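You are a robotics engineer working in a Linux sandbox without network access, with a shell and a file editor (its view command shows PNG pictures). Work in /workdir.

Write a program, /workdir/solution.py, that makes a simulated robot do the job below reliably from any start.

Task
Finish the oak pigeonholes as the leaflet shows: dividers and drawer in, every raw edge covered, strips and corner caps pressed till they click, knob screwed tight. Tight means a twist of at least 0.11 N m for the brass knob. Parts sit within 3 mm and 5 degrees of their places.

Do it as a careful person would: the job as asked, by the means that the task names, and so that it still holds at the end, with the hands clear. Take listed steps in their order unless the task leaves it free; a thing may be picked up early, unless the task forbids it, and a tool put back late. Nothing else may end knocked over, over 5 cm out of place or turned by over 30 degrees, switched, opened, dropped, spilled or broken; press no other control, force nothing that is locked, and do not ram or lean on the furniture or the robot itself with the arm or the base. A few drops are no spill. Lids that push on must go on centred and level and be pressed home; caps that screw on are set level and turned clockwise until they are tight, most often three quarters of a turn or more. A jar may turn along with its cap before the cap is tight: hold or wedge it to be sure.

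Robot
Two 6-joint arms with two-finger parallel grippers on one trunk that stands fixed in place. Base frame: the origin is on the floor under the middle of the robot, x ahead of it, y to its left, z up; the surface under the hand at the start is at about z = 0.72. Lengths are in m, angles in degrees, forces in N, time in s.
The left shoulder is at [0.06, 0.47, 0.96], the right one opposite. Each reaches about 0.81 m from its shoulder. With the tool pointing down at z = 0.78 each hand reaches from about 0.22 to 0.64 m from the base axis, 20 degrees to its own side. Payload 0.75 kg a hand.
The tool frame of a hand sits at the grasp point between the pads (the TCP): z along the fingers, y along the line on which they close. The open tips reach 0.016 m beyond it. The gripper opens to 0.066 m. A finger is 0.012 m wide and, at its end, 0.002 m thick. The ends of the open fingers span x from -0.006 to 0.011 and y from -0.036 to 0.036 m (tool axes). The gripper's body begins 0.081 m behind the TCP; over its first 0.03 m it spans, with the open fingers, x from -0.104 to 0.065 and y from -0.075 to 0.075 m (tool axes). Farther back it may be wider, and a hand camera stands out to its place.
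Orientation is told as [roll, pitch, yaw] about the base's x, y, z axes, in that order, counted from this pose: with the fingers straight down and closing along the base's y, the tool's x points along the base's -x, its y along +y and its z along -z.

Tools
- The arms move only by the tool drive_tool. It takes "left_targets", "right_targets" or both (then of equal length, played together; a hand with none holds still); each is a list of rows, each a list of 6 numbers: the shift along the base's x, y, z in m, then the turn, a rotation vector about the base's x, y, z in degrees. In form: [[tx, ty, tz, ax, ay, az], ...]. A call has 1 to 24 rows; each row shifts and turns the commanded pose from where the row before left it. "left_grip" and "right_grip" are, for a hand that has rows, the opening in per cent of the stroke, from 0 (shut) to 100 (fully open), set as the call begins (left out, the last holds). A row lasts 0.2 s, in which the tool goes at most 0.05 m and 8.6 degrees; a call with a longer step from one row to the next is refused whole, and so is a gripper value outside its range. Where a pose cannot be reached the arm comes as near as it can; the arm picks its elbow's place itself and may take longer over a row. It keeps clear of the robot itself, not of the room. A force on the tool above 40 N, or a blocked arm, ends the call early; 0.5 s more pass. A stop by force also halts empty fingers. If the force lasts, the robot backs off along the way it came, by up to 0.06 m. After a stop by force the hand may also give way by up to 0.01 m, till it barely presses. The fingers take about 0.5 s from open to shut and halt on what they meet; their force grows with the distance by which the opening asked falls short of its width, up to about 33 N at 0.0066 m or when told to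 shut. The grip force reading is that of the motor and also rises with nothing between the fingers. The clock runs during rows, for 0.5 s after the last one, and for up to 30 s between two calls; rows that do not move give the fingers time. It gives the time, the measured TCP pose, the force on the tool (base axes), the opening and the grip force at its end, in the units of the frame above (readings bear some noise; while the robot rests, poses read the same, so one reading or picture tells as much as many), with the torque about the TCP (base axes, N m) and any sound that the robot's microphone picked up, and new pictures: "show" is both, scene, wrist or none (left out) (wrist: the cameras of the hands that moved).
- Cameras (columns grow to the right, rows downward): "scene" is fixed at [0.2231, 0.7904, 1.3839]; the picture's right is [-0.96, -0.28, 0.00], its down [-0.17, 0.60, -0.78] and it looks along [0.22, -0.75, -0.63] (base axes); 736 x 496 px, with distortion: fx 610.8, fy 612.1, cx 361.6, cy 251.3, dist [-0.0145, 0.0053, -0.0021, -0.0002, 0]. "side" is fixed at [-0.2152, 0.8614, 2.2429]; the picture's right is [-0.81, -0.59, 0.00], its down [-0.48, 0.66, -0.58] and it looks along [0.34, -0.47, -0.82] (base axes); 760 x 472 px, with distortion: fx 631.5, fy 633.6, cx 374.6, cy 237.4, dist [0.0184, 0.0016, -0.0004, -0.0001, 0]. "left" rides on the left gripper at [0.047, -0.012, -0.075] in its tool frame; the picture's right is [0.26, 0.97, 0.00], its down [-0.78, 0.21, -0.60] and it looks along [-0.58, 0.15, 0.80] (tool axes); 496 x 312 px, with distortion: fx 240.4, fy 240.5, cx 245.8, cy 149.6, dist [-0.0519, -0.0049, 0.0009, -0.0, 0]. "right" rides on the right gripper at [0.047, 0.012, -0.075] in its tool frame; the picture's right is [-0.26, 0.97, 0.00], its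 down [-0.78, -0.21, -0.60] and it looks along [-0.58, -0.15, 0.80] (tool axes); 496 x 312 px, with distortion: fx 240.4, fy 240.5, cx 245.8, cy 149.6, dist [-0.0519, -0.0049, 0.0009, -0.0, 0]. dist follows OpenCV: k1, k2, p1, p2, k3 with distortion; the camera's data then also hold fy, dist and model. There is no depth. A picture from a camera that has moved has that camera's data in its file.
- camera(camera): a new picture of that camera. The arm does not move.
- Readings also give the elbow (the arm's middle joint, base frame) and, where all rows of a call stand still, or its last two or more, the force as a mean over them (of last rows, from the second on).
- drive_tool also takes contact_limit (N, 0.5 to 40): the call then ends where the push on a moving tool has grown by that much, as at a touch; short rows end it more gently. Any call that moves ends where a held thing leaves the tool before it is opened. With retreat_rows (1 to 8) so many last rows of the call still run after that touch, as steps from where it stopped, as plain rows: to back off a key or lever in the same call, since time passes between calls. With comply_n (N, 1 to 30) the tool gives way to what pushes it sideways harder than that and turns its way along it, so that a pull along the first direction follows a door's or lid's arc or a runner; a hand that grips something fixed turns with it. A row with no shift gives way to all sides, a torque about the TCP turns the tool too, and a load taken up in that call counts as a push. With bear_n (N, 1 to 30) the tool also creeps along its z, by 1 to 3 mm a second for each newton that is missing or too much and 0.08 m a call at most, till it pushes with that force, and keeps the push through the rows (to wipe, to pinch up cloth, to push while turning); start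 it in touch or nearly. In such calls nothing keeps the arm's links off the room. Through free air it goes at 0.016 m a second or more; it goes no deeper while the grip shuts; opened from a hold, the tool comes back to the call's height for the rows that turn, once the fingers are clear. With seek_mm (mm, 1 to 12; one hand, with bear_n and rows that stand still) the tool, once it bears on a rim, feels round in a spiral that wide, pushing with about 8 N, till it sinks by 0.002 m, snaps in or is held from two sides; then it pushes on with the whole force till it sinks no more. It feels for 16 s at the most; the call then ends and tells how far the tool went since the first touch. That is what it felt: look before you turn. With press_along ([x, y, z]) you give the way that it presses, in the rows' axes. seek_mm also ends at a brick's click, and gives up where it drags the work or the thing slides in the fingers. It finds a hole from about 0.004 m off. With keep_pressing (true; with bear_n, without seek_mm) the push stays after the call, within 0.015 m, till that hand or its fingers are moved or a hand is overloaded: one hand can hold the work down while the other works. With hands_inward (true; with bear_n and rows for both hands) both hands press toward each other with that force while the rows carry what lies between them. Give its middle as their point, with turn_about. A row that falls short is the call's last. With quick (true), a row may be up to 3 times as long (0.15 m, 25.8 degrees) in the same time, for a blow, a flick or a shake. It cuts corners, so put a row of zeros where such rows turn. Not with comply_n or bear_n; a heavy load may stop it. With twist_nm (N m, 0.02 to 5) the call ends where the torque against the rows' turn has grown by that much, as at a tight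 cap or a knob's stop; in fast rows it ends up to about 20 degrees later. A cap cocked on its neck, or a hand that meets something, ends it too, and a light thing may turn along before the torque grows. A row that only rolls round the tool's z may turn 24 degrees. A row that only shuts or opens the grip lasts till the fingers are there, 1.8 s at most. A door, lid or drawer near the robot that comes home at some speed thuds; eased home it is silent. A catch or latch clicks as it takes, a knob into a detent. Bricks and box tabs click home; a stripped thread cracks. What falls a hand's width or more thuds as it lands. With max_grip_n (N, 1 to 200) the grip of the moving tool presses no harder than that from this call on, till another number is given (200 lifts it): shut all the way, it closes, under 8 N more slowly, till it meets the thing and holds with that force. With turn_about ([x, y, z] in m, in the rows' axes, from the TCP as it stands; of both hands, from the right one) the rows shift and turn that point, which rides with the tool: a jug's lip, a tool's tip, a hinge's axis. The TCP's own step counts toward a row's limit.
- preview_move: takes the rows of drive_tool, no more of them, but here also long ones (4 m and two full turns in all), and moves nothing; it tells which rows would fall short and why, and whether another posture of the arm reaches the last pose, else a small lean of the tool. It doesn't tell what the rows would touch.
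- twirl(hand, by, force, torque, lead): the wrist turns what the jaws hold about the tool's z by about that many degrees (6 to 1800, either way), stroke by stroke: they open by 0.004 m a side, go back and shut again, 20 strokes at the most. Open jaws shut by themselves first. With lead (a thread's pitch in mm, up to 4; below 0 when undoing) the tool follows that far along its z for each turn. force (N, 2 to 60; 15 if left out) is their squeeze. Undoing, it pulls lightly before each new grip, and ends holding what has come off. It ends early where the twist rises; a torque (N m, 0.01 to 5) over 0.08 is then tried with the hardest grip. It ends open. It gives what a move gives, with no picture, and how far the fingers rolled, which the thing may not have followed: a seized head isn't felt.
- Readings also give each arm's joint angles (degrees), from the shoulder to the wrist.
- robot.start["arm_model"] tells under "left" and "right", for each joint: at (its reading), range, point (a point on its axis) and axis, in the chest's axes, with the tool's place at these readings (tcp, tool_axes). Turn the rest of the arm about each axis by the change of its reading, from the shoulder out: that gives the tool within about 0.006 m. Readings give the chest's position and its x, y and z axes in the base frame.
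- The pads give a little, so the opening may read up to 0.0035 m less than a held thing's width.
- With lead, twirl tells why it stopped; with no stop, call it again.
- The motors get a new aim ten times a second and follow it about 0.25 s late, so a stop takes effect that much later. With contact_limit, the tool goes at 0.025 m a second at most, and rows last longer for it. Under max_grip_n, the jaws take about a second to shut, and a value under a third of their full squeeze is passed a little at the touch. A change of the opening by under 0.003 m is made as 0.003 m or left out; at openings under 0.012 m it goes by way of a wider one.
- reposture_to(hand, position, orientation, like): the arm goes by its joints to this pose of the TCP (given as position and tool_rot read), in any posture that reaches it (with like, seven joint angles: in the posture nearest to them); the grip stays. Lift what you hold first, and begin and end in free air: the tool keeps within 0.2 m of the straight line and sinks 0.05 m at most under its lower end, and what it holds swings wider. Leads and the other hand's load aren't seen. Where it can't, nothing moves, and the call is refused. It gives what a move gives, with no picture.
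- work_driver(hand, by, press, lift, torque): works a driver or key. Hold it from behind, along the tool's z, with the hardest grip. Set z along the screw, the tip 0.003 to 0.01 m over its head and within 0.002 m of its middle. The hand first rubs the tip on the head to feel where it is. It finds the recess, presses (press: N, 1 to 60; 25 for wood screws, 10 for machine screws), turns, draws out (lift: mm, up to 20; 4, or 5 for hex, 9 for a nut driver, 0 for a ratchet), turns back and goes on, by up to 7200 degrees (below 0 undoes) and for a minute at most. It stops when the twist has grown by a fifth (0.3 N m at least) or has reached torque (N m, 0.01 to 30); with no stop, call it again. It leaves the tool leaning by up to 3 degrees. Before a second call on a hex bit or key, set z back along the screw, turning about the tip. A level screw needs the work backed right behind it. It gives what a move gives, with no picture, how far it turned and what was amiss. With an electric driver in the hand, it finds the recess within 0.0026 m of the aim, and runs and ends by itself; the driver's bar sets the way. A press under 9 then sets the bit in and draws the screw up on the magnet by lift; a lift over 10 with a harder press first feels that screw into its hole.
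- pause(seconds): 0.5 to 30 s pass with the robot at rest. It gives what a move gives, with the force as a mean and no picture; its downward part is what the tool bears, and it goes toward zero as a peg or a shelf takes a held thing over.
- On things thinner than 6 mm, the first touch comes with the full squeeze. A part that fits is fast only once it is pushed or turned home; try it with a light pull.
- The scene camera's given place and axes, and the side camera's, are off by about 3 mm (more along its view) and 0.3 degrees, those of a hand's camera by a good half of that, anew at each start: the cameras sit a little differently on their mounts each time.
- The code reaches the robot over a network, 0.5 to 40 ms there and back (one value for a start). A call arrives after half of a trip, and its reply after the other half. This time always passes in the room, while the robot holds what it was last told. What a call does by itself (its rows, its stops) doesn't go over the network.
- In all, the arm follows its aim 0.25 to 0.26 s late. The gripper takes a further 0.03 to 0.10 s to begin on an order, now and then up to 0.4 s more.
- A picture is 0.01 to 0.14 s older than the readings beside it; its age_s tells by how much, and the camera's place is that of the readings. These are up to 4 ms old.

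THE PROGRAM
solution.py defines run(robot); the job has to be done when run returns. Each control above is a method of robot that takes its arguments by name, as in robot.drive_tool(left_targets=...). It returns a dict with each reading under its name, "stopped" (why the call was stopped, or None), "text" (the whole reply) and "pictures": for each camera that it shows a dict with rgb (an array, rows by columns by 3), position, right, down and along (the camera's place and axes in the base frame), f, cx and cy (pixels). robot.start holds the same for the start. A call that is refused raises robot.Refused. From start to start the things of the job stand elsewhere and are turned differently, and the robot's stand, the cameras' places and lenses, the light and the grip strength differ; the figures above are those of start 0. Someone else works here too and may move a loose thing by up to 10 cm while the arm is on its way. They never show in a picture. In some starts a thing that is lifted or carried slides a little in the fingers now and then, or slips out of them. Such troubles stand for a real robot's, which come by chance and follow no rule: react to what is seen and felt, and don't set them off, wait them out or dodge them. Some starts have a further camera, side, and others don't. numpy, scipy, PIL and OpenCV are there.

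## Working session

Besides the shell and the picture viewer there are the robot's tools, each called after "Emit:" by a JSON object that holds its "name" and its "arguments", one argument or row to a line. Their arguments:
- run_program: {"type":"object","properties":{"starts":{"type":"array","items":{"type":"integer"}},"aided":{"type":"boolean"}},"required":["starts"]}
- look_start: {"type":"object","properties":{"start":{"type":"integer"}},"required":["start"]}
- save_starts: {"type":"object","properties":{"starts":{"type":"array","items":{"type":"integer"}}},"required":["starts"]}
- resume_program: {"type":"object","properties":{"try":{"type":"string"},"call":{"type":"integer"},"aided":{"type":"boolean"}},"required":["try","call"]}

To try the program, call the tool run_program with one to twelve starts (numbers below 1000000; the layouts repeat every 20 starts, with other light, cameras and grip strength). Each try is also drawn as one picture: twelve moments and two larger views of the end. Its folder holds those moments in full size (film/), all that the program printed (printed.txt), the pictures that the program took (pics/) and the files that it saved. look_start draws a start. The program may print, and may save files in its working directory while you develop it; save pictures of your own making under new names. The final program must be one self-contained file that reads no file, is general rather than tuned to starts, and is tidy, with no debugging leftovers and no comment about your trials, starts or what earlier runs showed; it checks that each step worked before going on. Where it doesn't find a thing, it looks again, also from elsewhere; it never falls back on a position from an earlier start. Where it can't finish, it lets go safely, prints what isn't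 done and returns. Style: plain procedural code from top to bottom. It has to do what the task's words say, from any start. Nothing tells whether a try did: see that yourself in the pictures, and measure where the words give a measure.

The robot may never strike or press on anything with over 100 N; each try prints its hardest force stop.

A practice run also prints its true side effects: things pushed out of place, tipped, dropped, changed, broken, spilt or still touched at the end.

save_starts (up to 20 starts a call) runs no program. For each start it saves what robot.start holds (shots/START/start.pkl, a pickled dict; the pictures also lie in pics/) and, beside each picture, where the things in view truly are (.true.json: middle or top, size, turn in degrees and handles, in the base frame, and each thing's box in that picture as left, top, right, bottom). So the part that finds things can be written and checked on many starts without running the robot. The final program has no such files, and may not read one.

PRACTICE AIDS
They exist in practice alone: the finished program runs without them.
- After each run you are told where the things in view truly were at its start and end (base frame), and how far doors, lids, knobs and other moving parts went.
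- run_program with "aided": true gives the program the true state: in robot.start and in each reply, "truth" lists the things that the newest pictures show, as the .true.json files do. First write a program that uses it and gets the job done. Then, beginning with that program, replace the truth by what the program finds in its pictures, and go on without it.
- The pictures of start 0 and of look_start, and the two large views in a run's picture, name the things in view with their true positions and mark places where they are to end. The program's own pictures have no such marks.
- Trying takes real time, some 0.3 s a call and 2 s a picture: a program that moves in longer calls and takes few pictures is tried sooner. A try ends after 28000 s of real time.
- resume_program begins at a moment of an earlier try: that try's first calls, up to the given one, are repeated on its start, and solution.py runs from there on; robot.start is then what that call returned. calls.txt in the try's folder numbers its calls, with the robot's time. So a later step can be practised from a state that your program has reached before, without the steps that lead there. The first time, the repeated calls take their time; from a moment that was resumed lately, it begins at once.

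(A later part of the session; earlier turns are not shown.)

Emit:
{"name": "run_program", "arguments": {
  "starts": [66,67,68,69,70,71,72,73,74,75,76,77]
}}

```text
start 66: the program ran to its end; ended at 619 s after 228 calls; force stops 0; side effects: none; picture: runs/040_start66/film.png
truly, at the start (base frame, m): upright divider middle [0.503, 0.375, 0.768], turned -90.0 degrees; upright divider middle [0.503, 0.325, 0.768], turned -90.0 degrees; short divider middle [0.558, 0.275, 0.768], turned 0.0 degrees; short divider middle [0.448, 0.275, 0.768], turned 0.0 degrees; short divider middle [0.558, 0.225, 0.768], turned 0.0 degrees; little drawer middle [0.443, 0.21, 0.784], turned 0.0 degrees; corner cap middle [0.338, 0.375, 0.739], turned -90.0 degrees; corner cap middle [0.338, 0.333, 0.739], turned -90.0 degrees; corner cap middle [0.338, 0.291, 0.739], turned -90.0 degrees; corner cap middle [0.338, 0.249, 0.739], turned -90.0 degrees; long edge strip middle [0.448, -0.22, 0.747], turned 0.0 degrees; medium edge strip middle [0.398, -0.298, 0.747], turned -90.0 degrees; medium edge strip middle [0.398, -0.376, 0.747], turned -90.0 degrees; long edge strip middle [0.448, -0.259, 0.747], turned 0.0 degrees; medium edge strip middle [0.398, -0.337, 0.747], turned -90.0 degrees; medium edge strip middle [0.398, -0.415, 0.747], turned -90.0 degrees
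truly, at the end (base frame, m): upright divider middle [0.503, 0.375, 0.768], turned -90.0 degrees; upright divider middle [0.503, 0.325, 0.768], turned -90.0 degrees; short divider middle [0.558, 0.275, 0.768], turned 0.0 degrees; short divider middle [0.448, 0.275, 0.768], turned 0.0 degrees; short divider middle [0.558, 0.225, 0.768], turned 0.0 degrees; little drawer middle [0.443, 0.21, 0.784], turned 0.0 degrees; corner cap middle [0.338, 0.375, 0.739], turned -90.0 degrees; corner cap middle [0.338, 0.333, 0.739], turned -90.0 degrees; corner cap middle [0.338, 0.291, 0.739], turned -90.0 degrees; corner cap middle [0.338, 0.249, 0.739], turned -90.0 degrees; long edge strip middle [0.448, -0.22, 0.747], turned 0.0 degrees; medium edge strip middle [0.398, -0.299, 0.747], turned -90.0 degrees; medium edge strip middle [0.398, -0.376, 0.747], turned -90.0 degrees; long edge strip middle [0.418, -0.281, 0.744], turned -1.0 degrees; medium edge strip middle [0.398, -0.337, 0.747], turned -90.0 degrees; medium edge strip middle [0.453, 0.128, 0.829], turned 90.0 degrees
ok knob
Trying anew, as the hands can't meet to turn the far strip over.
far strip down")
<run_path>.Trouble: there is no room to lay the far strip down

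ok right wall strip

start 67: the program ran to its end; ended at 858 s after 313 calls; force stops 0; side effects: none; picture: runs/040_start67/film.png
truly, at the start (base frame, m): upright divider middle [0.503, 0.375, 0.768], turned -90.0 degrees; upright divider middle [0.503, 0.325, 0.768], turned -90.0 degrees; short divider middle [0.558, 0.275, 0.768], turned 0.0 degrees; short divider middle [0.448, 0.275, 0.768], turned 0.0 degrees; short divider middle [0.558, 0.225, 0.768], turned 0.0 degrees; little drawer middle [0.443, 0.21, 0.784], turned 0.0 degrees; corner cap middle [0.338, 0.375, 0.739], turned -90.0 degrees; corner cap middle [0.338, 0.333, 0.739], turned -90.0 degrees; corner cap middle [0.338, 0.291, 0.739], turned -90.0 degrees; corner cap middle [0.338, 0.249, 0.739], turned -90.0 degrees; long edge strip middle [0.448, -0.22, 0.747], turned 0.0 degrees; medium edge strip middle [0.398, -0.298, 0.747], turned -90.0 degrees; medium edge strip middle [0.398, -0.376, 0.747], turned -90.0 degrees; long edge strip middle [0.448, -0.259, 0.747], turned 0.0 degrees; medium edge strip middle [0.398, -0.337, 0.747], turned -90.0 degrees; medium edge strip middle [0.398, -0.415, 0.747], turned -90.0 degrees
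truly, at the end (base frame, m): upright divider middle [0.503, 0.375, 0.768], turned -90.0 degrees; upright divider middle [0.503, 0.325, 0.768], turned -90.0 degrees; short divider middle [0.558, 0.275, 0.768], turned 0.0 degrees; short divider middle [0.448, 0.275, 0.768], turned 0.0 degrees; short divider middle [0.558, 0.225, 0.768], turned 0.0 degrees; little drawer middle [0.443, 0.21, 0.784], turned 0.0 degrees; corner cap middle [0.338, 0.375, 0.739], turned -90.0 degrees; corner cap middle [0.338, 0.333, 0.739], turned -90.0 degrees; corner cap middle [0.554, 0.128, 0.829], turned 91.0 degrees; corner cap middle [0.338, 0.249, 0.739], turned -90.0 degrees; long edge strip middle [0.35, -0.015, 0.83], turned 90.0 degrees; medium edge strip middle [0.452, 0.128, 0.829], turned -90.0 degrees; medium edge strip middle [0.398, -0.376, 0.747], turned -90.0 degrees; long edge strip middle [0.449, -0.259, 0.747], turned 0.0 degrees; medium edge strip middle [0.398, -0.337, 0.747], turned -90.0 degrees; medium edge strip middle [0.398, -0.415, 0.747], turned -90.0 degrees
ok left wall strip
ok near strip
Trying anew, as the left hand doesn't get to the far left cap.
ok far left cap

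start 68: the program ran to its end; ended at 589 s after 217 calls; force stops 0; side effects: none; picture: runs/040_start68/film.png
truly, at the start (base frame, m): upright divider middle [0.503, 0.375, 0.768], turned -90.0 degrees; upright divider middle [0.503, 0.325, 0.768], turned -90.0 degrees; short divider middle [0.558, 0.275, 0.768], turned 0.0 degrees; short divider middle [0.448, 0.275, 0.768], turned 0.0 degrees; short divider middle [0.558, 0.225, 0.768], turned 0.0 degrees; little drawer middle [0.443, 0.21, 0.784], turned 0.0 degrees; corner cap middle [0.338, 0.375, 0.739], turned -90.0 degrees; corner cap middle [0.338, 0.333, 0.739], turned -90.0 degrees; corner cap middle [0.338, 0.291, 0.739], turned -90.0 degrees; corner cap middle [0.338, 0.249, 0.739], turned -90.0 degrees; long edge strip middle [0.448, -0.22, 0.747], turned 0.0 degrees; medium edge strip middle [0.398, -0.298, 0.747], turned -90.0 degrees; medium edge strip middle [0.398, -0.376, 0.747], turned -90.0 degrees; long edge strip middle [0.448, -0.259, 0.747], turned 0.0 degrees; medium edge strip middle [0.398, -0.337, 0.747], turned -90.0 degrees; medium edge strip middle [0.398, -0.415, 0.747], turned -90.0 degrees
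truly, at the end (base frame, m): upright divider middle [0.503, 0.375, 0.768], turned -90.0 degrees; upright divider middle [0.503, 0.325, 0.768], turned -90.0 degrees; short divider middle [0.558, 0.275, 0.768], turned 0.0 degrees; short divider middle [0.448, 0.279, 0.768], turned 0.0 degrees; short divider middle [0.558, 0.225, 0.768], turned 0.0 degrees; little drawer middle [0.443, 0.21, 0.784], turned 0.0 degrees; corner cap middle [0.338, 0.375, 0.739], turned -90.0 degrees; corner cap middle [0.338, 0.333, 0.739], turned -90.0 degrees; corner cap middle [0.338, 0.291, 0.739], turned -90.0 degrees; corner cap middle [0.373, 0.253, 0.746], turned 143.0 degrees; long edge strip middle [0.448, -0.22, 0.747], turned 0.0 degrees; medium edge strip middle [0.398, -0.298, 0.747], turned -90.0 degrees; medium edge strip middle [0.398, -0.376, 0.747], turned -90.0 degrees; long edge strip middle [0.448, -0.259, 0.747], turned 0.0 degrees; medium edge strip middle [0.432, -0.318, 0.746], turned -89.0 degrees; medium edge strip middle [0.453, 0.127, 0.829], turned 90.0 degrees
Trying anew, as the hands can't meet to turn the left upright strip over.
left upright strip un_path>.Trouble: there is no room to lay the left upright strip down

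near left cap ")
<run_path>.Trouble: there is no room to lay the near left cap down

ok right wall strip

start 69: the program ran to its end; ended at 1053 s after 349 calls; force stops 0; side effects: none; picture: runs/040_start69/film.png
truly, at the start (base frame, m): upright divider middle [0.503, 0.375, 0.768], turned -90.0 degrees; upright divider middle [0.503, 0.325, 0.768], turned -90.0 degrees; short divider middle [0.558, 0.275, 0.768], turned 0.0 degrees; short divider middle [0.448, 0.275, 0.768], turned 0.0 degrees; short divider middle [0.558, 0.225, 0.768], turned 0.0 degrees; little drawer middle [0.443, 0.21, 0.784], turned 0.0 degrees; corner cap middle [0.338, 0.375, 0.739], turned -90.0 degrees; corner cap middle [0.338, 0.333, 0.739], turned -90.0 degrees; corner cap middle [0.338, 0.291, 0.739], turned -90.0 degrees; corner cap middle [0.338, 0.249, 0.739], turned -90.0 degrees; long edge strip middle [0.448, -0.22, 0.747], turned 0.0 degrees; medium edge strip middle [0.398, -0.298, 0.747], turned -90.0 degrees; medium edge strip middle [0.398, -0.376, 0.747], turned -90.0 degrees; long edge strip middle [0.448, -0.259, 0.747], turned 0.0 degrees; medium edge strip middle [0.398, -0.337, 0.747], turned -90.0 degrees; medium edge strip middle [0.398, -0.415, 0.747], turned -90.0 degrees
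truly, at the end (base frame, m): upright divider middle [0.503, 0.375, 0.768], turned -90.0 degrees; upright divider middle [0.503, 0.325, 0.768], turned -90.0 degrees; short divider middle [0.558, 0.275, 0.768], turned 0.0 degrees; short divider middle [0.448, 0.275, 0.768], turned 0.0 degrees; short divider middle [0.558, 0.225, 0.768], turned 0.0 degrees; little drawer middle [0.402, 0.215, 0.784], turned 6.0 degrees; corner cap middle [0.338, 0.375, 0.739], turned -90.0 degrees; corner cap middle [0.338, 0.333, 0.739], turned -90.0 degrees; corner cap middle [0.338, 0.291, 0.739], turned -90.0 degrees; corner cap middle [0.338, 0.249, 0.739], turned -90.0 degrees; long edge strip middle [0.453, -0.241, 0.745], turned -1.0 degrees; medium edge strip middle [0.398, -0.298, 0.747], turned -90.0 degrees; medium edge strip middle [0.453, 0.128, 0.829], turned 90.0 degrees; long edge strip middle [0.448, -0.259, 0.747], turned 0.0 degrees; medium edge strip middle [0.398, -0.336, 0.747], turned -90.0 degrees; medium edge strip middle [0.398, -0.415, 0.747], turned -90.0 degrees
knob ts place")
<run_path>.Trouble: no hand can take the knob to its place

Trying anew, as the near strip sits askew in the fingers.
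near strip own")
<run_path>.Trouble: there is no room to lay the near strip down

Trying anew, as the right upright strip sits askew in the fingers.
ok right upright strip

start 70: the program ran to its end; ended at 626 s after 245 calls; force stops 0; side effects: none; picture: runs/040_start70/film.png
truly, at the start (base frame, m): upright divider middle [0.503, 0.375, 0.768], turned -90.0 degrees; upright divider middle [0.503, 0.325, 0.768], turned -90.0 degrees; short divider middle [0.558, 0.275, 0.768], turned 0.0 degrees; short divider middle [0.448, 0.275, 0.768], turned 0.0 degrees; short divider middle [0.558, 0.225, 0.768], turned 0.0 degrees; little drawer middle [0.443, 0.21, 0.784], turned 0.0 degrees; corner cap middle [0.338, 0.375, 0.739], turned -90.0 degrees; corner cap middle [0.338, 0.333, 0.739], turned -90.0 degrees; corner cap middle [0.338, 0.291, 0.739], turned -90.0 degrees; corner cap middle [0.338, 0.249, 0.739], turned -90.0 degrees; long edge strip middle [0.448, -0.22, 0.747], turned 0.0 degrees; medium edge strip middle [0.398, -0.298, 0.747], turned -90.0 degrees; medium edge strip middle [0.398, -0.376, 0.747], turned -90.0 degrees; long edge strip middle [0.448, -0.259, 0.747], turned 0.0 degrees; medium edge strip middle [0.398, -0.337, 0.747], turned -90.0 degrees; medium edge strip middle [0.398, -0.415, 0.747], turned -90.0 degrees
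truly, at the end (base frame, m): upright divider middle [0.503, 0.375, 0.768], turned -90.0 degrees; upright divider middle [0.503, 0.325, 0.768], turned -90.0 degrees; short divider middle [0.558, 0.275, 0.768], turned 0.0 degrees; short divider middle [0.448, 0.275, 0.768], turned 0.0 degrees; short divider middle [0.558, 0.225, 0.768], turned 0.0 degrees; little drawer middle [0.443, 0.21, 0.784], turned 0.0 degrees; corner cap middle [0.338, 0.375, 0.739], turned -90.0 degrees; corner cap middle [0.33, 0.339, 0.746], turned -155.0 degrees; corner cap middle [0.338, 0.291, 0.739], turned -90.0 degrees; corner cap middle [0.338, 0.249, 0.739], turned -90.0 degrees; long edge strip middle [0.448, -0.22, 0.747], turned 0.0 degrees; medium edge strip middle [0.398, -0.298, 0.747], turned -90.0 degrees; medium edge strip middle [0.398, -0.376, 0.747], turned -90.0 degrees; long edge strip middle [0.351, -0.014, 0.83], turned 90.0 degrees; medium edge strip middle [0.398, -0.337, 0.747], turned -90.0 degrees; medium edge strip middle [0.398, -0.415, 0.747], turned -90.0 degrees
ok far strip
ok left divider strip
near right cap )
<run_path>.Trouble: there is no room to lay the near right cap down

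start 71: the program ran to its end; ended at 828 s after 304 calls; force stops 0; side effects: none; picture: runs/040_start71/film.png
truly, at the start (base frame, m): upright divider middle [0.503, 0.375, 0.768], turned -90.0 degrees; upright divider middle [0.503, 0.325, 0.768], turned -90.0 degrees; short divider middle [0.558, 0.275, 0.768], turned 0.0 degrees; short divider middle [0.448, 0.275, 0.768], turned 0.0 degrees; short divider middle [0.558, 0.225, 0.768], turned 0.0 degrees; little drawer middle [0.443, 0.21, 0.784], turned 0.0 degrees; corner cap middle [0.338, 0.375, 0.739], turned -90.0 degrees; corner cap middle [0.338, 0.333, 0.739], turned -90.0 degrees; corner cap middle [0.338, 0.291, 0.739], turned -90.0 degrees; corner cap middle [0.338, 0.249, 0.739], turned -90.0 degrees; long edge strip middle [0.448, -0.22, 0.747], turned 0.0 degrees; medium edge strip middle [0.398, -0.298, 0.747], turned -90.0 degrees; medium edge strip middle [0.398, -0.376, 0.747], turned -90.0 degrees; long edge strip middle [0.448, -0.259, 0.747], turned 0.0 degrees; medium edge strip middle [0.398, -0.337, 0.747], turned -90.0 degrees; medium edge strip middle [0.398, -0.415, 0.747], turned -90.0 degrees
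truly, at the end (base frame, m): upright divider middle [0.503, 0.375, 0.768], turned -90.0 degrees; upright divider middle [0.503, 0.325, 0.768], turned -90.0 degrees; short divider middle [0.558, 0.275, 0.768], turned 0.0 degrees; short divider middle [0.448, 0.275, 0.768], turned 0.0 degrees; short divider middle [0.558, 0.225, 0.768], turned 0.0 degrees; little drawer middle [0.443, 0.21, 0.784], turned 0.0 degrees; corner cap middle [0.554, -0.157, 0.829], turned 89.0 degrees; corner cap middle [0.338, 0.332, 0.739], turned -92.0 degrees; corner cap middle [0.338, 0.291, 0.739], turned -90.0 degrees; corner cap middle [0.338, 0.249, 0.739], turned -90.0 degrees; long edge strip middle [0.448, -0.22, 0.747], turned 0.0 degrees; medium edge strip middle [0.398, -0.298, 0.747], turned -90.0 degrees; medium edge strip middle [0.398, -0.376, 0.747], turned -90.0 degrees; long edge strip middle [0.448, -0.259, 0.747], turned 0.0 degrees; medium edge strip middle [0.398, -0.337, 0.747], turned -90.0 degrees; medium edge strip middle [0.398, -0.415, 0.747], turned -90.0 degrees
middle divider strip path>.Trouble: no hand can take the middle divider strip to its place

ok right divider strip
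ok far right cap

start 72: the program ran to its end; ended at 588 s after 240 calls; force stops 0; side effects: none; picture: runs/040_start72/film.png
truly, at the start (base frame, m): upright divider middle [0.503, 0.375, 0.768], turned -90.0 degrees; upright divider middle [0.503, 0.325, 0.768], turned -90.0 degrees; short divider middle [0.558, 0.275, 0.768], turned 0.0 degrees; short divider middle [0.448, 0.275, 0.768], turned 0.0 degrees; short divider middle [0.558, 0.225, 0.768], turned 0.0 degrees; little drawer middle [0.443, 0.21, 0.784], turned 0.0 degrees; corner cap middle [0.338, 0.375, 0.739], turned -90.0 degrees; corner cap middle [0.338, 0.333, 0.739], turned -90.0 degrees; corner cap middle [0.338, 0.291, 0.739], turned -90.0 degrees; corner cap middle [0.338, 0.249, 0.739], turned -90.0 degrees; long edge strip middle [0.448, -0.22, 0.747], turned 0.0 degrees; medium edge strip middle [0.398, -0.298, 0.747], turned -90.0 degrees; medium edge strip middle [0.398, -0.376, 0.747], turned -90.0 degrees; long edge strip middle [0.448, -0.259, 0.747], turned 0.0 degrees; medium edge strip middle [0.398, -0.337, 0.747], turned -90.0 degrees; medium edge strip middle [0.398, -0.415, 0.747], turned -90.0 degrees
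truly, at the end (base frame, m): upright divider middle [0.503, 0.375, 0.768], turned -90.0 degrees; upright divider middle [0.503, 0.325, 0.768], turned -90.0 degrees; short divider middle [0.558, 0.275, 0.768], turned 0.0 degrees; short divider middle [0.448, 0.275, 0.768], turned 0.0 degrees; short divider middle [0.558, 0.225, 0.768], turned 0.0 degrees; little drawer middle [0.443, 0.21, 0.784], turned 0.0 degrees; corner cap middle [0.35, -0.157, 0.83], turned -91.0 degrees; corner cap middle [0.338, 0.333, 0.739], turned -90.0 degrees; corner cap middle [0.338, 0.291, 0.739], turned -90.0 degrees; corner cap middle [0.338, 0.249, 0.739], turned -90.0 degrees; long edge strip middle [0.448, -0.22, 0.747], turned 0.0 degrees; medium edge strip middle [0.454, 0.127, 0.83], turned 90.0 degrees; medium edge strip middle [0.398, -0.376, 0.747], turned -90.0 degrees; long edge strip middle [0.351, -0.014, 0.83], turned -90.0 degrees; medium edge strip middle [0.398, -0.338, 0.747], turned -90.0 degrees; medium edge strip middle [0.398, -0.415, 0.747], turned -90.0 degrees
ok left wall strip
ok far strip
ok far right cap

start 73: the program ran to its end; ended at 990 s after 347 calls; force stops 1, the hardest at 42 N; side effects: none; picture: runs/040_start73/film.png
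truly, at the start (base frame, m): upright divider middle [0.503, 0.375, 0.768], turned -90.0 degrees; upright divider middle [0.503, 0.325, 0.768], turned -90.0 degrees; short divider middle [0.558, 0.275, 0.768], turned 0.0 degrees; short divider middle [0.448, 0.275, 0.768], turned 0.0 degrees; short divider middle [0.558, 0.225, 0.768], turned 0.0 degrees; little drawer middle [0.443, 0.21, 0.784], turned 0.0 degrees; corner cap middle [0.338, 0.375, 0.739], turned -90.0 degrees; corner cap middle [0.338, 0.333, 0.739], turned -90.0 degrees; corner cap middle [0.338, 0.291, 0.739], turned -90.0 degrees; corner cap middle [0.338, 0.249, 0.739], turned -90.0 degrees; long edge strip middle [0.448, -0.22, 0.747], turned 0.0 degrees; medium edge strip middle [0.398, -0.298, 0.747], turned -90.0 degrees; medium edge strip middle [0.398, -0.376, 0.747], turned -90.0 degrees; long edge strip middle [0.448, -0.259, 0.747], turned 0.0 degrees; medium edge strip middle [0.398, -0.337, 0.747], turned -90.0 degrees; medium edge strip middle [0.398, -0.415, 0.747], turned -90.0 degrees
truly, at the end (base frame, m): upright divider middle [0.503, 0.375, 0.768], turned -90.0 degrees; upright divider middle [0.503, 0.325, 0.768], turned -90.0 degrees; short divider middle [0.558, 0.275, 0.768], turned 0.0 degrees; short divider middle [0.448, 0.275, 0.768], turned 0.0 degrees; short divider middle [0.558, 0.225, 0.768], turned 0.0 degrees; little drawer middle [0.471, 0.204, 0.784], turned -13.0 degrees; corner cap middle [0.338, 0.375, 0.739], turned -90.0 degrees; corner cap middle [0.338, 0.333, 0.739], turned -90.0 degrees; corner cap middle [0.338, 0.291, 0.739], turned -90.0 degrees; corner cap middle [0.338, 0.249, 0.739], turned -90.0 degrees; long edge strip middle [0.293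, -0.016, 0.745], turned -95.0 degrees; medium edge strip middle [0.398, -0.298, 0.747], turned -90.0 degrees; medium edge strip middle [0.398, -0.376, 0.747], turned -90.0 degrees; long edge strip middle [0.448, -0.259, 0.747], turned 0.0 degrees; medium edge strip middle [0.398, -0.337, 0.747], turned -90.0 degrees; medium edge strip middle [0.454, 0.127, 0.829], turned -90.0 degrees
knob  are from after the stop); the commanded pose is now the measured one

ok right wall strip
ok near strip

start 74: the program ran to its end; ended at 299 s after 110 calls; force stops 1, the hardest at 40 N; side effects: none; picture: runs/040_start74/film.png
truly, at the start (base frame, m): upright divider middle [0.503, 0.375, 0.768], turned -90.0 degrees; upright divider middle [0.503, 0.325, 0.768], turned -90.0 degrees; short divider middle [0.558, 0.275, 0.768], turned 0.0 degrees; short divider middle [0.448, 0.275, 0.768], turned 0.0 degrees; short divider middle [0.558, 0.225, 0.768], turned 0.0 degrees; little drawer middle [0.443, 0.21, 0.784], turned 0.0 degrees; corner cap middle [0.338, 0.375, 0.739], turned -90.0 degrees; corner cap middle [0.338, 0.333, 0.739], turned -90.0 degrees; corner cap middle [0.338, 0.291, 0.739], turned -90.0 degrees; corner cap middle [0.338, 0.249, 0.739], turned -90.0 degrees; long edge strip middle [0.448, -0.22, 0.747], turned 0.0 degrees; medium edge strip middle [0.398, -0.298, 0.747], turned -90.0 degrees; medium edge strip middle [0.398, -0.376, 0.747], turned -90.0 degrees; long edge strip middle [0.448, -0.259, 0.747], turned 0.0 degrees; medium edge strip middle [0.398, -0.337, 0.747], turned -90.0 degrees; medium edge strip middle [0.398, -0.415, 0.747], turned -90.0 degrees
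truly, at the end (base frame, m): upright divider middle [0.503, 0.375, 0.768], turned -90.0 degrees; upright divider middle [0.503, 0.325, 0.768], turned -90.0 degrees; short divider middle [0.558, 0.275, 0.768], turned 0.0 degrees; short divider middle [0.448, 0.275, 0.768], turned 0.0 degrees; short divider middle [0.558, 0.225, 0.768], turned 0.0 degrees; little drawer middle [0.443, 0.21, 0.784], turned 0.0 degrees; corner cap middle [0.338, 0.375, 0.739], turned -90.0 degrees; corner cap middle [0.338, 0.333, 0.739], turned -90.0 degrees; corner cap middle [0.316, 0.314, 0.746], turned 130.0 degrees; corner cap middle [0.338, 0.249, 0.739], turned -90.0 degrees; long edge strip middle [0.448, -0.22, 0.747], turned 0.0 degrees; medium edge strip middle [0.398, -0.298, 0.747], turned -90.0 degrees; medium edge strip middle [0.407, -0.351, 0.746], turned -88.0 degrees; long edge strip middle [0.448, -0.259, 0.747], turned 0.0 degrees; medium edge strip middle [0.398, -0.336, 0.747], turned -90.0 degrees; medium edge strip middle [0.398, -0.415, 0.747], turned -90.0 degrees
right upright strip  are from after the stop); the commanded pose is now the measured one

left upright strip  ~~~~^^^^^^^^^^^^^^^^^^^^^^^^^^^^^^^^^^^^^^^^^^^^^^^^^^
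StopIteration

far left cap n")
<run_path>.Trouble: there is no room to lay the far left cap down

start 75: the program ran to its end; ended at 866 s after 307 calls; force stops 0; side effects: none; picture: runs/040_start75/film.png
truly, at the start (base frame, m): upright divider middle [0.503, 0.375, 0.768], turned -90.0 degrees; upright divider middle [0.503, 0.325, 0.768], turned -90.0 degrees; short divider middle [0.558, 0.275, 0.768], turned 0.0 degrees; short divider middle [0.448, 0.275, 0.768], turned 0.0 degrees; short divider middle [0.558, 0.225, 0.768], turned 0.0 degrees; little drawer middle [0.443, 0.21, 0.784], turned 0.0 degrees; corner cap middle [0.338, 0.375, 0.739], turned -90.0 degrees; corner cap middle [0.338, 0.333, 0.739], turned -90.0 degrees; corner cap middle [0.338, 0.291, 0.739], turned -90.0 degrees; corner cap middle [0.338, 0.249, 0.739], turned -90.0 degrees; long edge strip middle [0.448, -0.22, 0.747], turned 0.0 degrees; medium edge strip middle [0.398, -0.298, 0.747], turned -90.0 degrees; medium edge strip middle [0.398, -0.376, 0.747], turned -90.0 degrees; long edge strip middle [0.448, -0.259, 0.747], turned 0.0 degrees; medium edge strip middle [0.398, -0.337, 0.747], turned -90.0 degrees; medium edge strip middle [0.398, -0.415, 0.747], turned -90.0 degrees
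truly, at the end (base frame, m): upright divider middle [0.503, 0.375, 0.768], turned -90.0 degrees; upright divider middle [0.503, 0.325, 0.768], turned -90.0 degrees; short divider middle [0.558, 0.275, 0.768], turned 0.0 degrees; short divider middle [0.448, 0.275, 0.768], turned 0.0 degrees; short divider middle [0.558, 0.225, 0.768], turned 0.0 degrees; little drawer middle [0.443, 0.21, 0.784], turned 0.0 degrees; corner cap middle [0.338, 0.375, 0.739], turned -90.0 degrees; corner cap middle [0.338, 0.333, 0.739], turned -90.0 degrees; corner cap middle [0.338, 0.291, 0.739], turned -90.0 degrees; corner cap middle [0.35, -0.157, 0.83], turned 90.0 degrees; long edge strip middle [0.446, -0.247, 0.746], turned 0.0 degrees; medium edge strip middle [0.397, -0.298, 0.747], turned -90.0 degrees; medium edge strip middle [0.398, -0.376, 0.747], turned -90.0 degrees; long edge strip middle [0.448, -0.262, 0.749], turned 0.0 degrees; medium edge strip middle [0.398, -0.337, 0.747], turned -90.0 degrees; medium edge strip middle [0.398, -0.415, 0.747], turned -90.0 degrees
ok left divider strip
ok near left cap
near strip ce")
<run_path>.Trouble: no hand can take the near strip to its place

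start 76: the program ran to its end; ended at 770 s after 282 calls; force stops 0; side effects: none; picture: runs/040_start76/film.png
truly, at the start (base frame, m): upright divider middle [0.503, 0.375, 0.768], turned -90.0 degrees; upright divider middle [0.503, 0.325, 0.768], turned -90.0 degrees; short divider middle [0.558, 0.275, 0.768], turned 0.0 degrees; short divider middle [0.448, 0.275, 0.768], turned 0.0 degrees; short divider middle [0.558, 0.225, 0.768], turned 0.0 degrees; little drawer middle [0.443, 0.21, 0.784], turned 0.0 degrees; corner cap middle [0.338, 0.375, 0.739], turned -90.0 degrees; corner cap middle [0.338, 0.333, 0.739], turned -90.0 degrees; corner cap middle [0.338, 0.291, 0.739], turned -90.0 degrees; corner cap middle [0.338, 0.249, 0.739], turned -90.0 degrees; long edge strip middle [0.448, -0.22, 0.747], turned 0.0 degrees; medium edge strip middle [0.398, -0.298, 0.747], turned -90.0 degrees; medium edge strip middle [0.398, -0.376, 0.747], turned -90.0 degrees; long edge strip middle [0.448, -0.259, 0.747], turned 0.0 degrees; medium edge strip middle [0.398, -0.337, 0.747], turned -90.0 degrees; medium edge strip middle [0.398, -0.415, 0.747], turned -90.0 degrees
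truly, at the end (base frame, m): upright divider middle [0.503, 0.375, 0.768], turned -90.0 degrees; upright divider middle [0.503, 0.325, 0.768], turned -90.0 degrees; short divider middle [0.558, 0.275, 0.768], turned 0.0 degrees; short divider middle [0.448, 0.275, 0.768], turned 0.0 degrees; short divider middle [0.558, 0.225, 0.768], turned 0.0 degrees; little drawer middle [0.443, 0.21, 0.784], turned 0.0 degrees; corner cap middle [0.338, 0.375, 0.739], turned -90.0 degrees; corner cap middle [0.338, 0.333, 0.739], turned -90.0 degrees; corner cap middle [0.338, 0.291, 0.739], turned -90.0 degrees; corner cap middle [0.338, 0.249, 0.739], turned -90.0 degrees; long edge strip middle [0.448, -0.22, 0.747], turned 0.0 degrees; medium edge strip middle [0.398, -0.298, 0.747], turned -90.0 degrees; medium edge strip middle [0.398, -0.376, 0.747], turned -90.0 degrees; long edge strip middle [0.447, -0.242, 0.744], turned -1.0 degrees; medium edge strip middle [0.398, -0.337, 0.747], turned -90.0 degrees; medium edge strip middle [0.398, -0.415, 0.747], turned -90.0 degrees
ok middle divider strip
Trying anew, as the far strip sits askew in the fingers.
far strip down")
<run_path>.Trouble: there is no room to lay the far strip down

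ok knob

start 77: the program ran to its end; ended at 1208 s after 412 calls; force stops 0; side effects: none; picture: runs/040_start77/film.png
truly, at the start (base frame, m): upright divider middle [0.503, 0.375, 0.768], turned -90.0 degrees; upright divider middle [0.503, 0.325, 0.768], turned -90.0 degrees; short divider middle [0.558, 0.275, 0.768], turned 0.0 degrees; short divider middle [0.448, 0.275, 0.768], turned 0.0 degrees; short divider middle [0.558, 0.225, 0.768], turned 0.0 degrees; little drawer middle [0.443, 0.21, 0.784], turned 0.0 degrees; corner cap middle [0.338, 0.375, 0.739], turned -90.0 degrees; corner cap middle [0.338, 0.333, 0.739], turned -90.0 degrees; corner cap middle [0.338, 0.291, 0.739], turned -90.0 degrees; corner cap middle [0.338, 0.249, 0.739], turned -90.0 degrees; long edge strip middle [0.448, -0.22, 0.747], turned 0.0 degrees; medium edge strip middle [0.398, -0.298, 0.747], turned -90.0 degrees; medium edge strip middle [0.398, -0.376, 0.747], turned -90.0 degrees; long edge strip middle [0.448, -0.259, 0.747], turned 0.0 degrees; medium edge strip middle [0.398, -0.337, 0.747], turned -90.0 degrees; medium edge strip middle [0.398, -0.415, 0.747], turned -90.0 degrees
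truly, at the end (base frame, m): upright divider middle [0.509, 0.374, 0.768], turned -90.0 degrees; upright divider middle [0.507, 0.325, 0.768], turned -90.0 degrees; short divider middle [0.562, 0.274, 0.768], turned 0.0 degrees; short divider middle [0.452, 0.275, 0.768], turned 0.0 degrees; short divider middle [0.561, 0.224, 0.768], turned 0.0 degrees; little drawer middle [0.446, 0.21, 0.784], turned 0.0 degrees; corner cap middle [0.342, 0.375, 0.739], turned -90.0 degrees; corner cap middle [0.383, 0.362, 0.746], turned -85.0 degrees; corner cap middle [0.342, 0.291, 0.739], turned -90.0 degrees; corner cap middle [0.342, 0.249, 0.739], turned -90.0 degrees; long edge strip middle [0.449, -0.22, 0.747], turned 0.0 degrees; medium edge strip middle [0.456, 0.127, 0.829], turned 90.0 degrees; medium edge strip middle [0.398, -0.376, 0.747], turned -90.0 degrees; long edge strip middle [0.449, -0.259, 0.747], turned 0.0 degrees; medium edge strip middle [0.398, -0.337, 0.747], turned -90.0 degrees; medium edge strip middle [0.398, -0.415, 0.747], turned -90.0 degrees
ok left wall strip
near right cap )
<run_path>.Trouble: there is no room to lay the near right cap down

ok right divider strip
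```

```bash
cd /workdir; ls; wc -l src/*.py; ls runs* 2>/dev/null | tail -20; cat dev/lg.sh; cat dev/mk.py
```

```text
dev
old
pics
runs
shots
solution.py
src
start0
tmp
    69 src/a_head.py
    65 src/b_paint.py
   149 src/b_shapes.py
   237 src/c_vision.py
    67 src/c_wsearch.py
   164 src/c_xfallen.py
    76 src/d_kin.py
   165 src/e_track.py
   116 src/f_move.py
   274 src/g_plan.py
   779 src/h_job.py
  2161 total
039_start58
039_start59
039_start60
039_start61
039_start62
039_start63
039_start64
039_start65
040_start66
040_start67
040_start68
040_start69
040_start70
040_start71
040_start72
040_start73
040_start74
040_start75
040_start76
040_start77
#!/bin/bash
# lg.sh RUN from to [grep -E pattern]
awk -v a=$2 -v b=$3 '$1+0>=a && $1+0<=b' /workdir/runs/$1*/log.txt | grep -E "${4:-.}" | tr -s ' ' | sed 's/\[ /[/g; s/ \]/]/g' | cut -c1-${W:-170}
import sys,glob
src=''.join(open(f).read() for f in sorted(glob.glob('/workdir/src/*.py')))
src=src.replace('COUNT(length)','int(length / 1.5) + 1')
open('/workdir/solution.py','w').write(src+'\n\n'+open('/workdir/dev/harness.py').read()+'\n\n'+open(sys.argv[1]).read())
```

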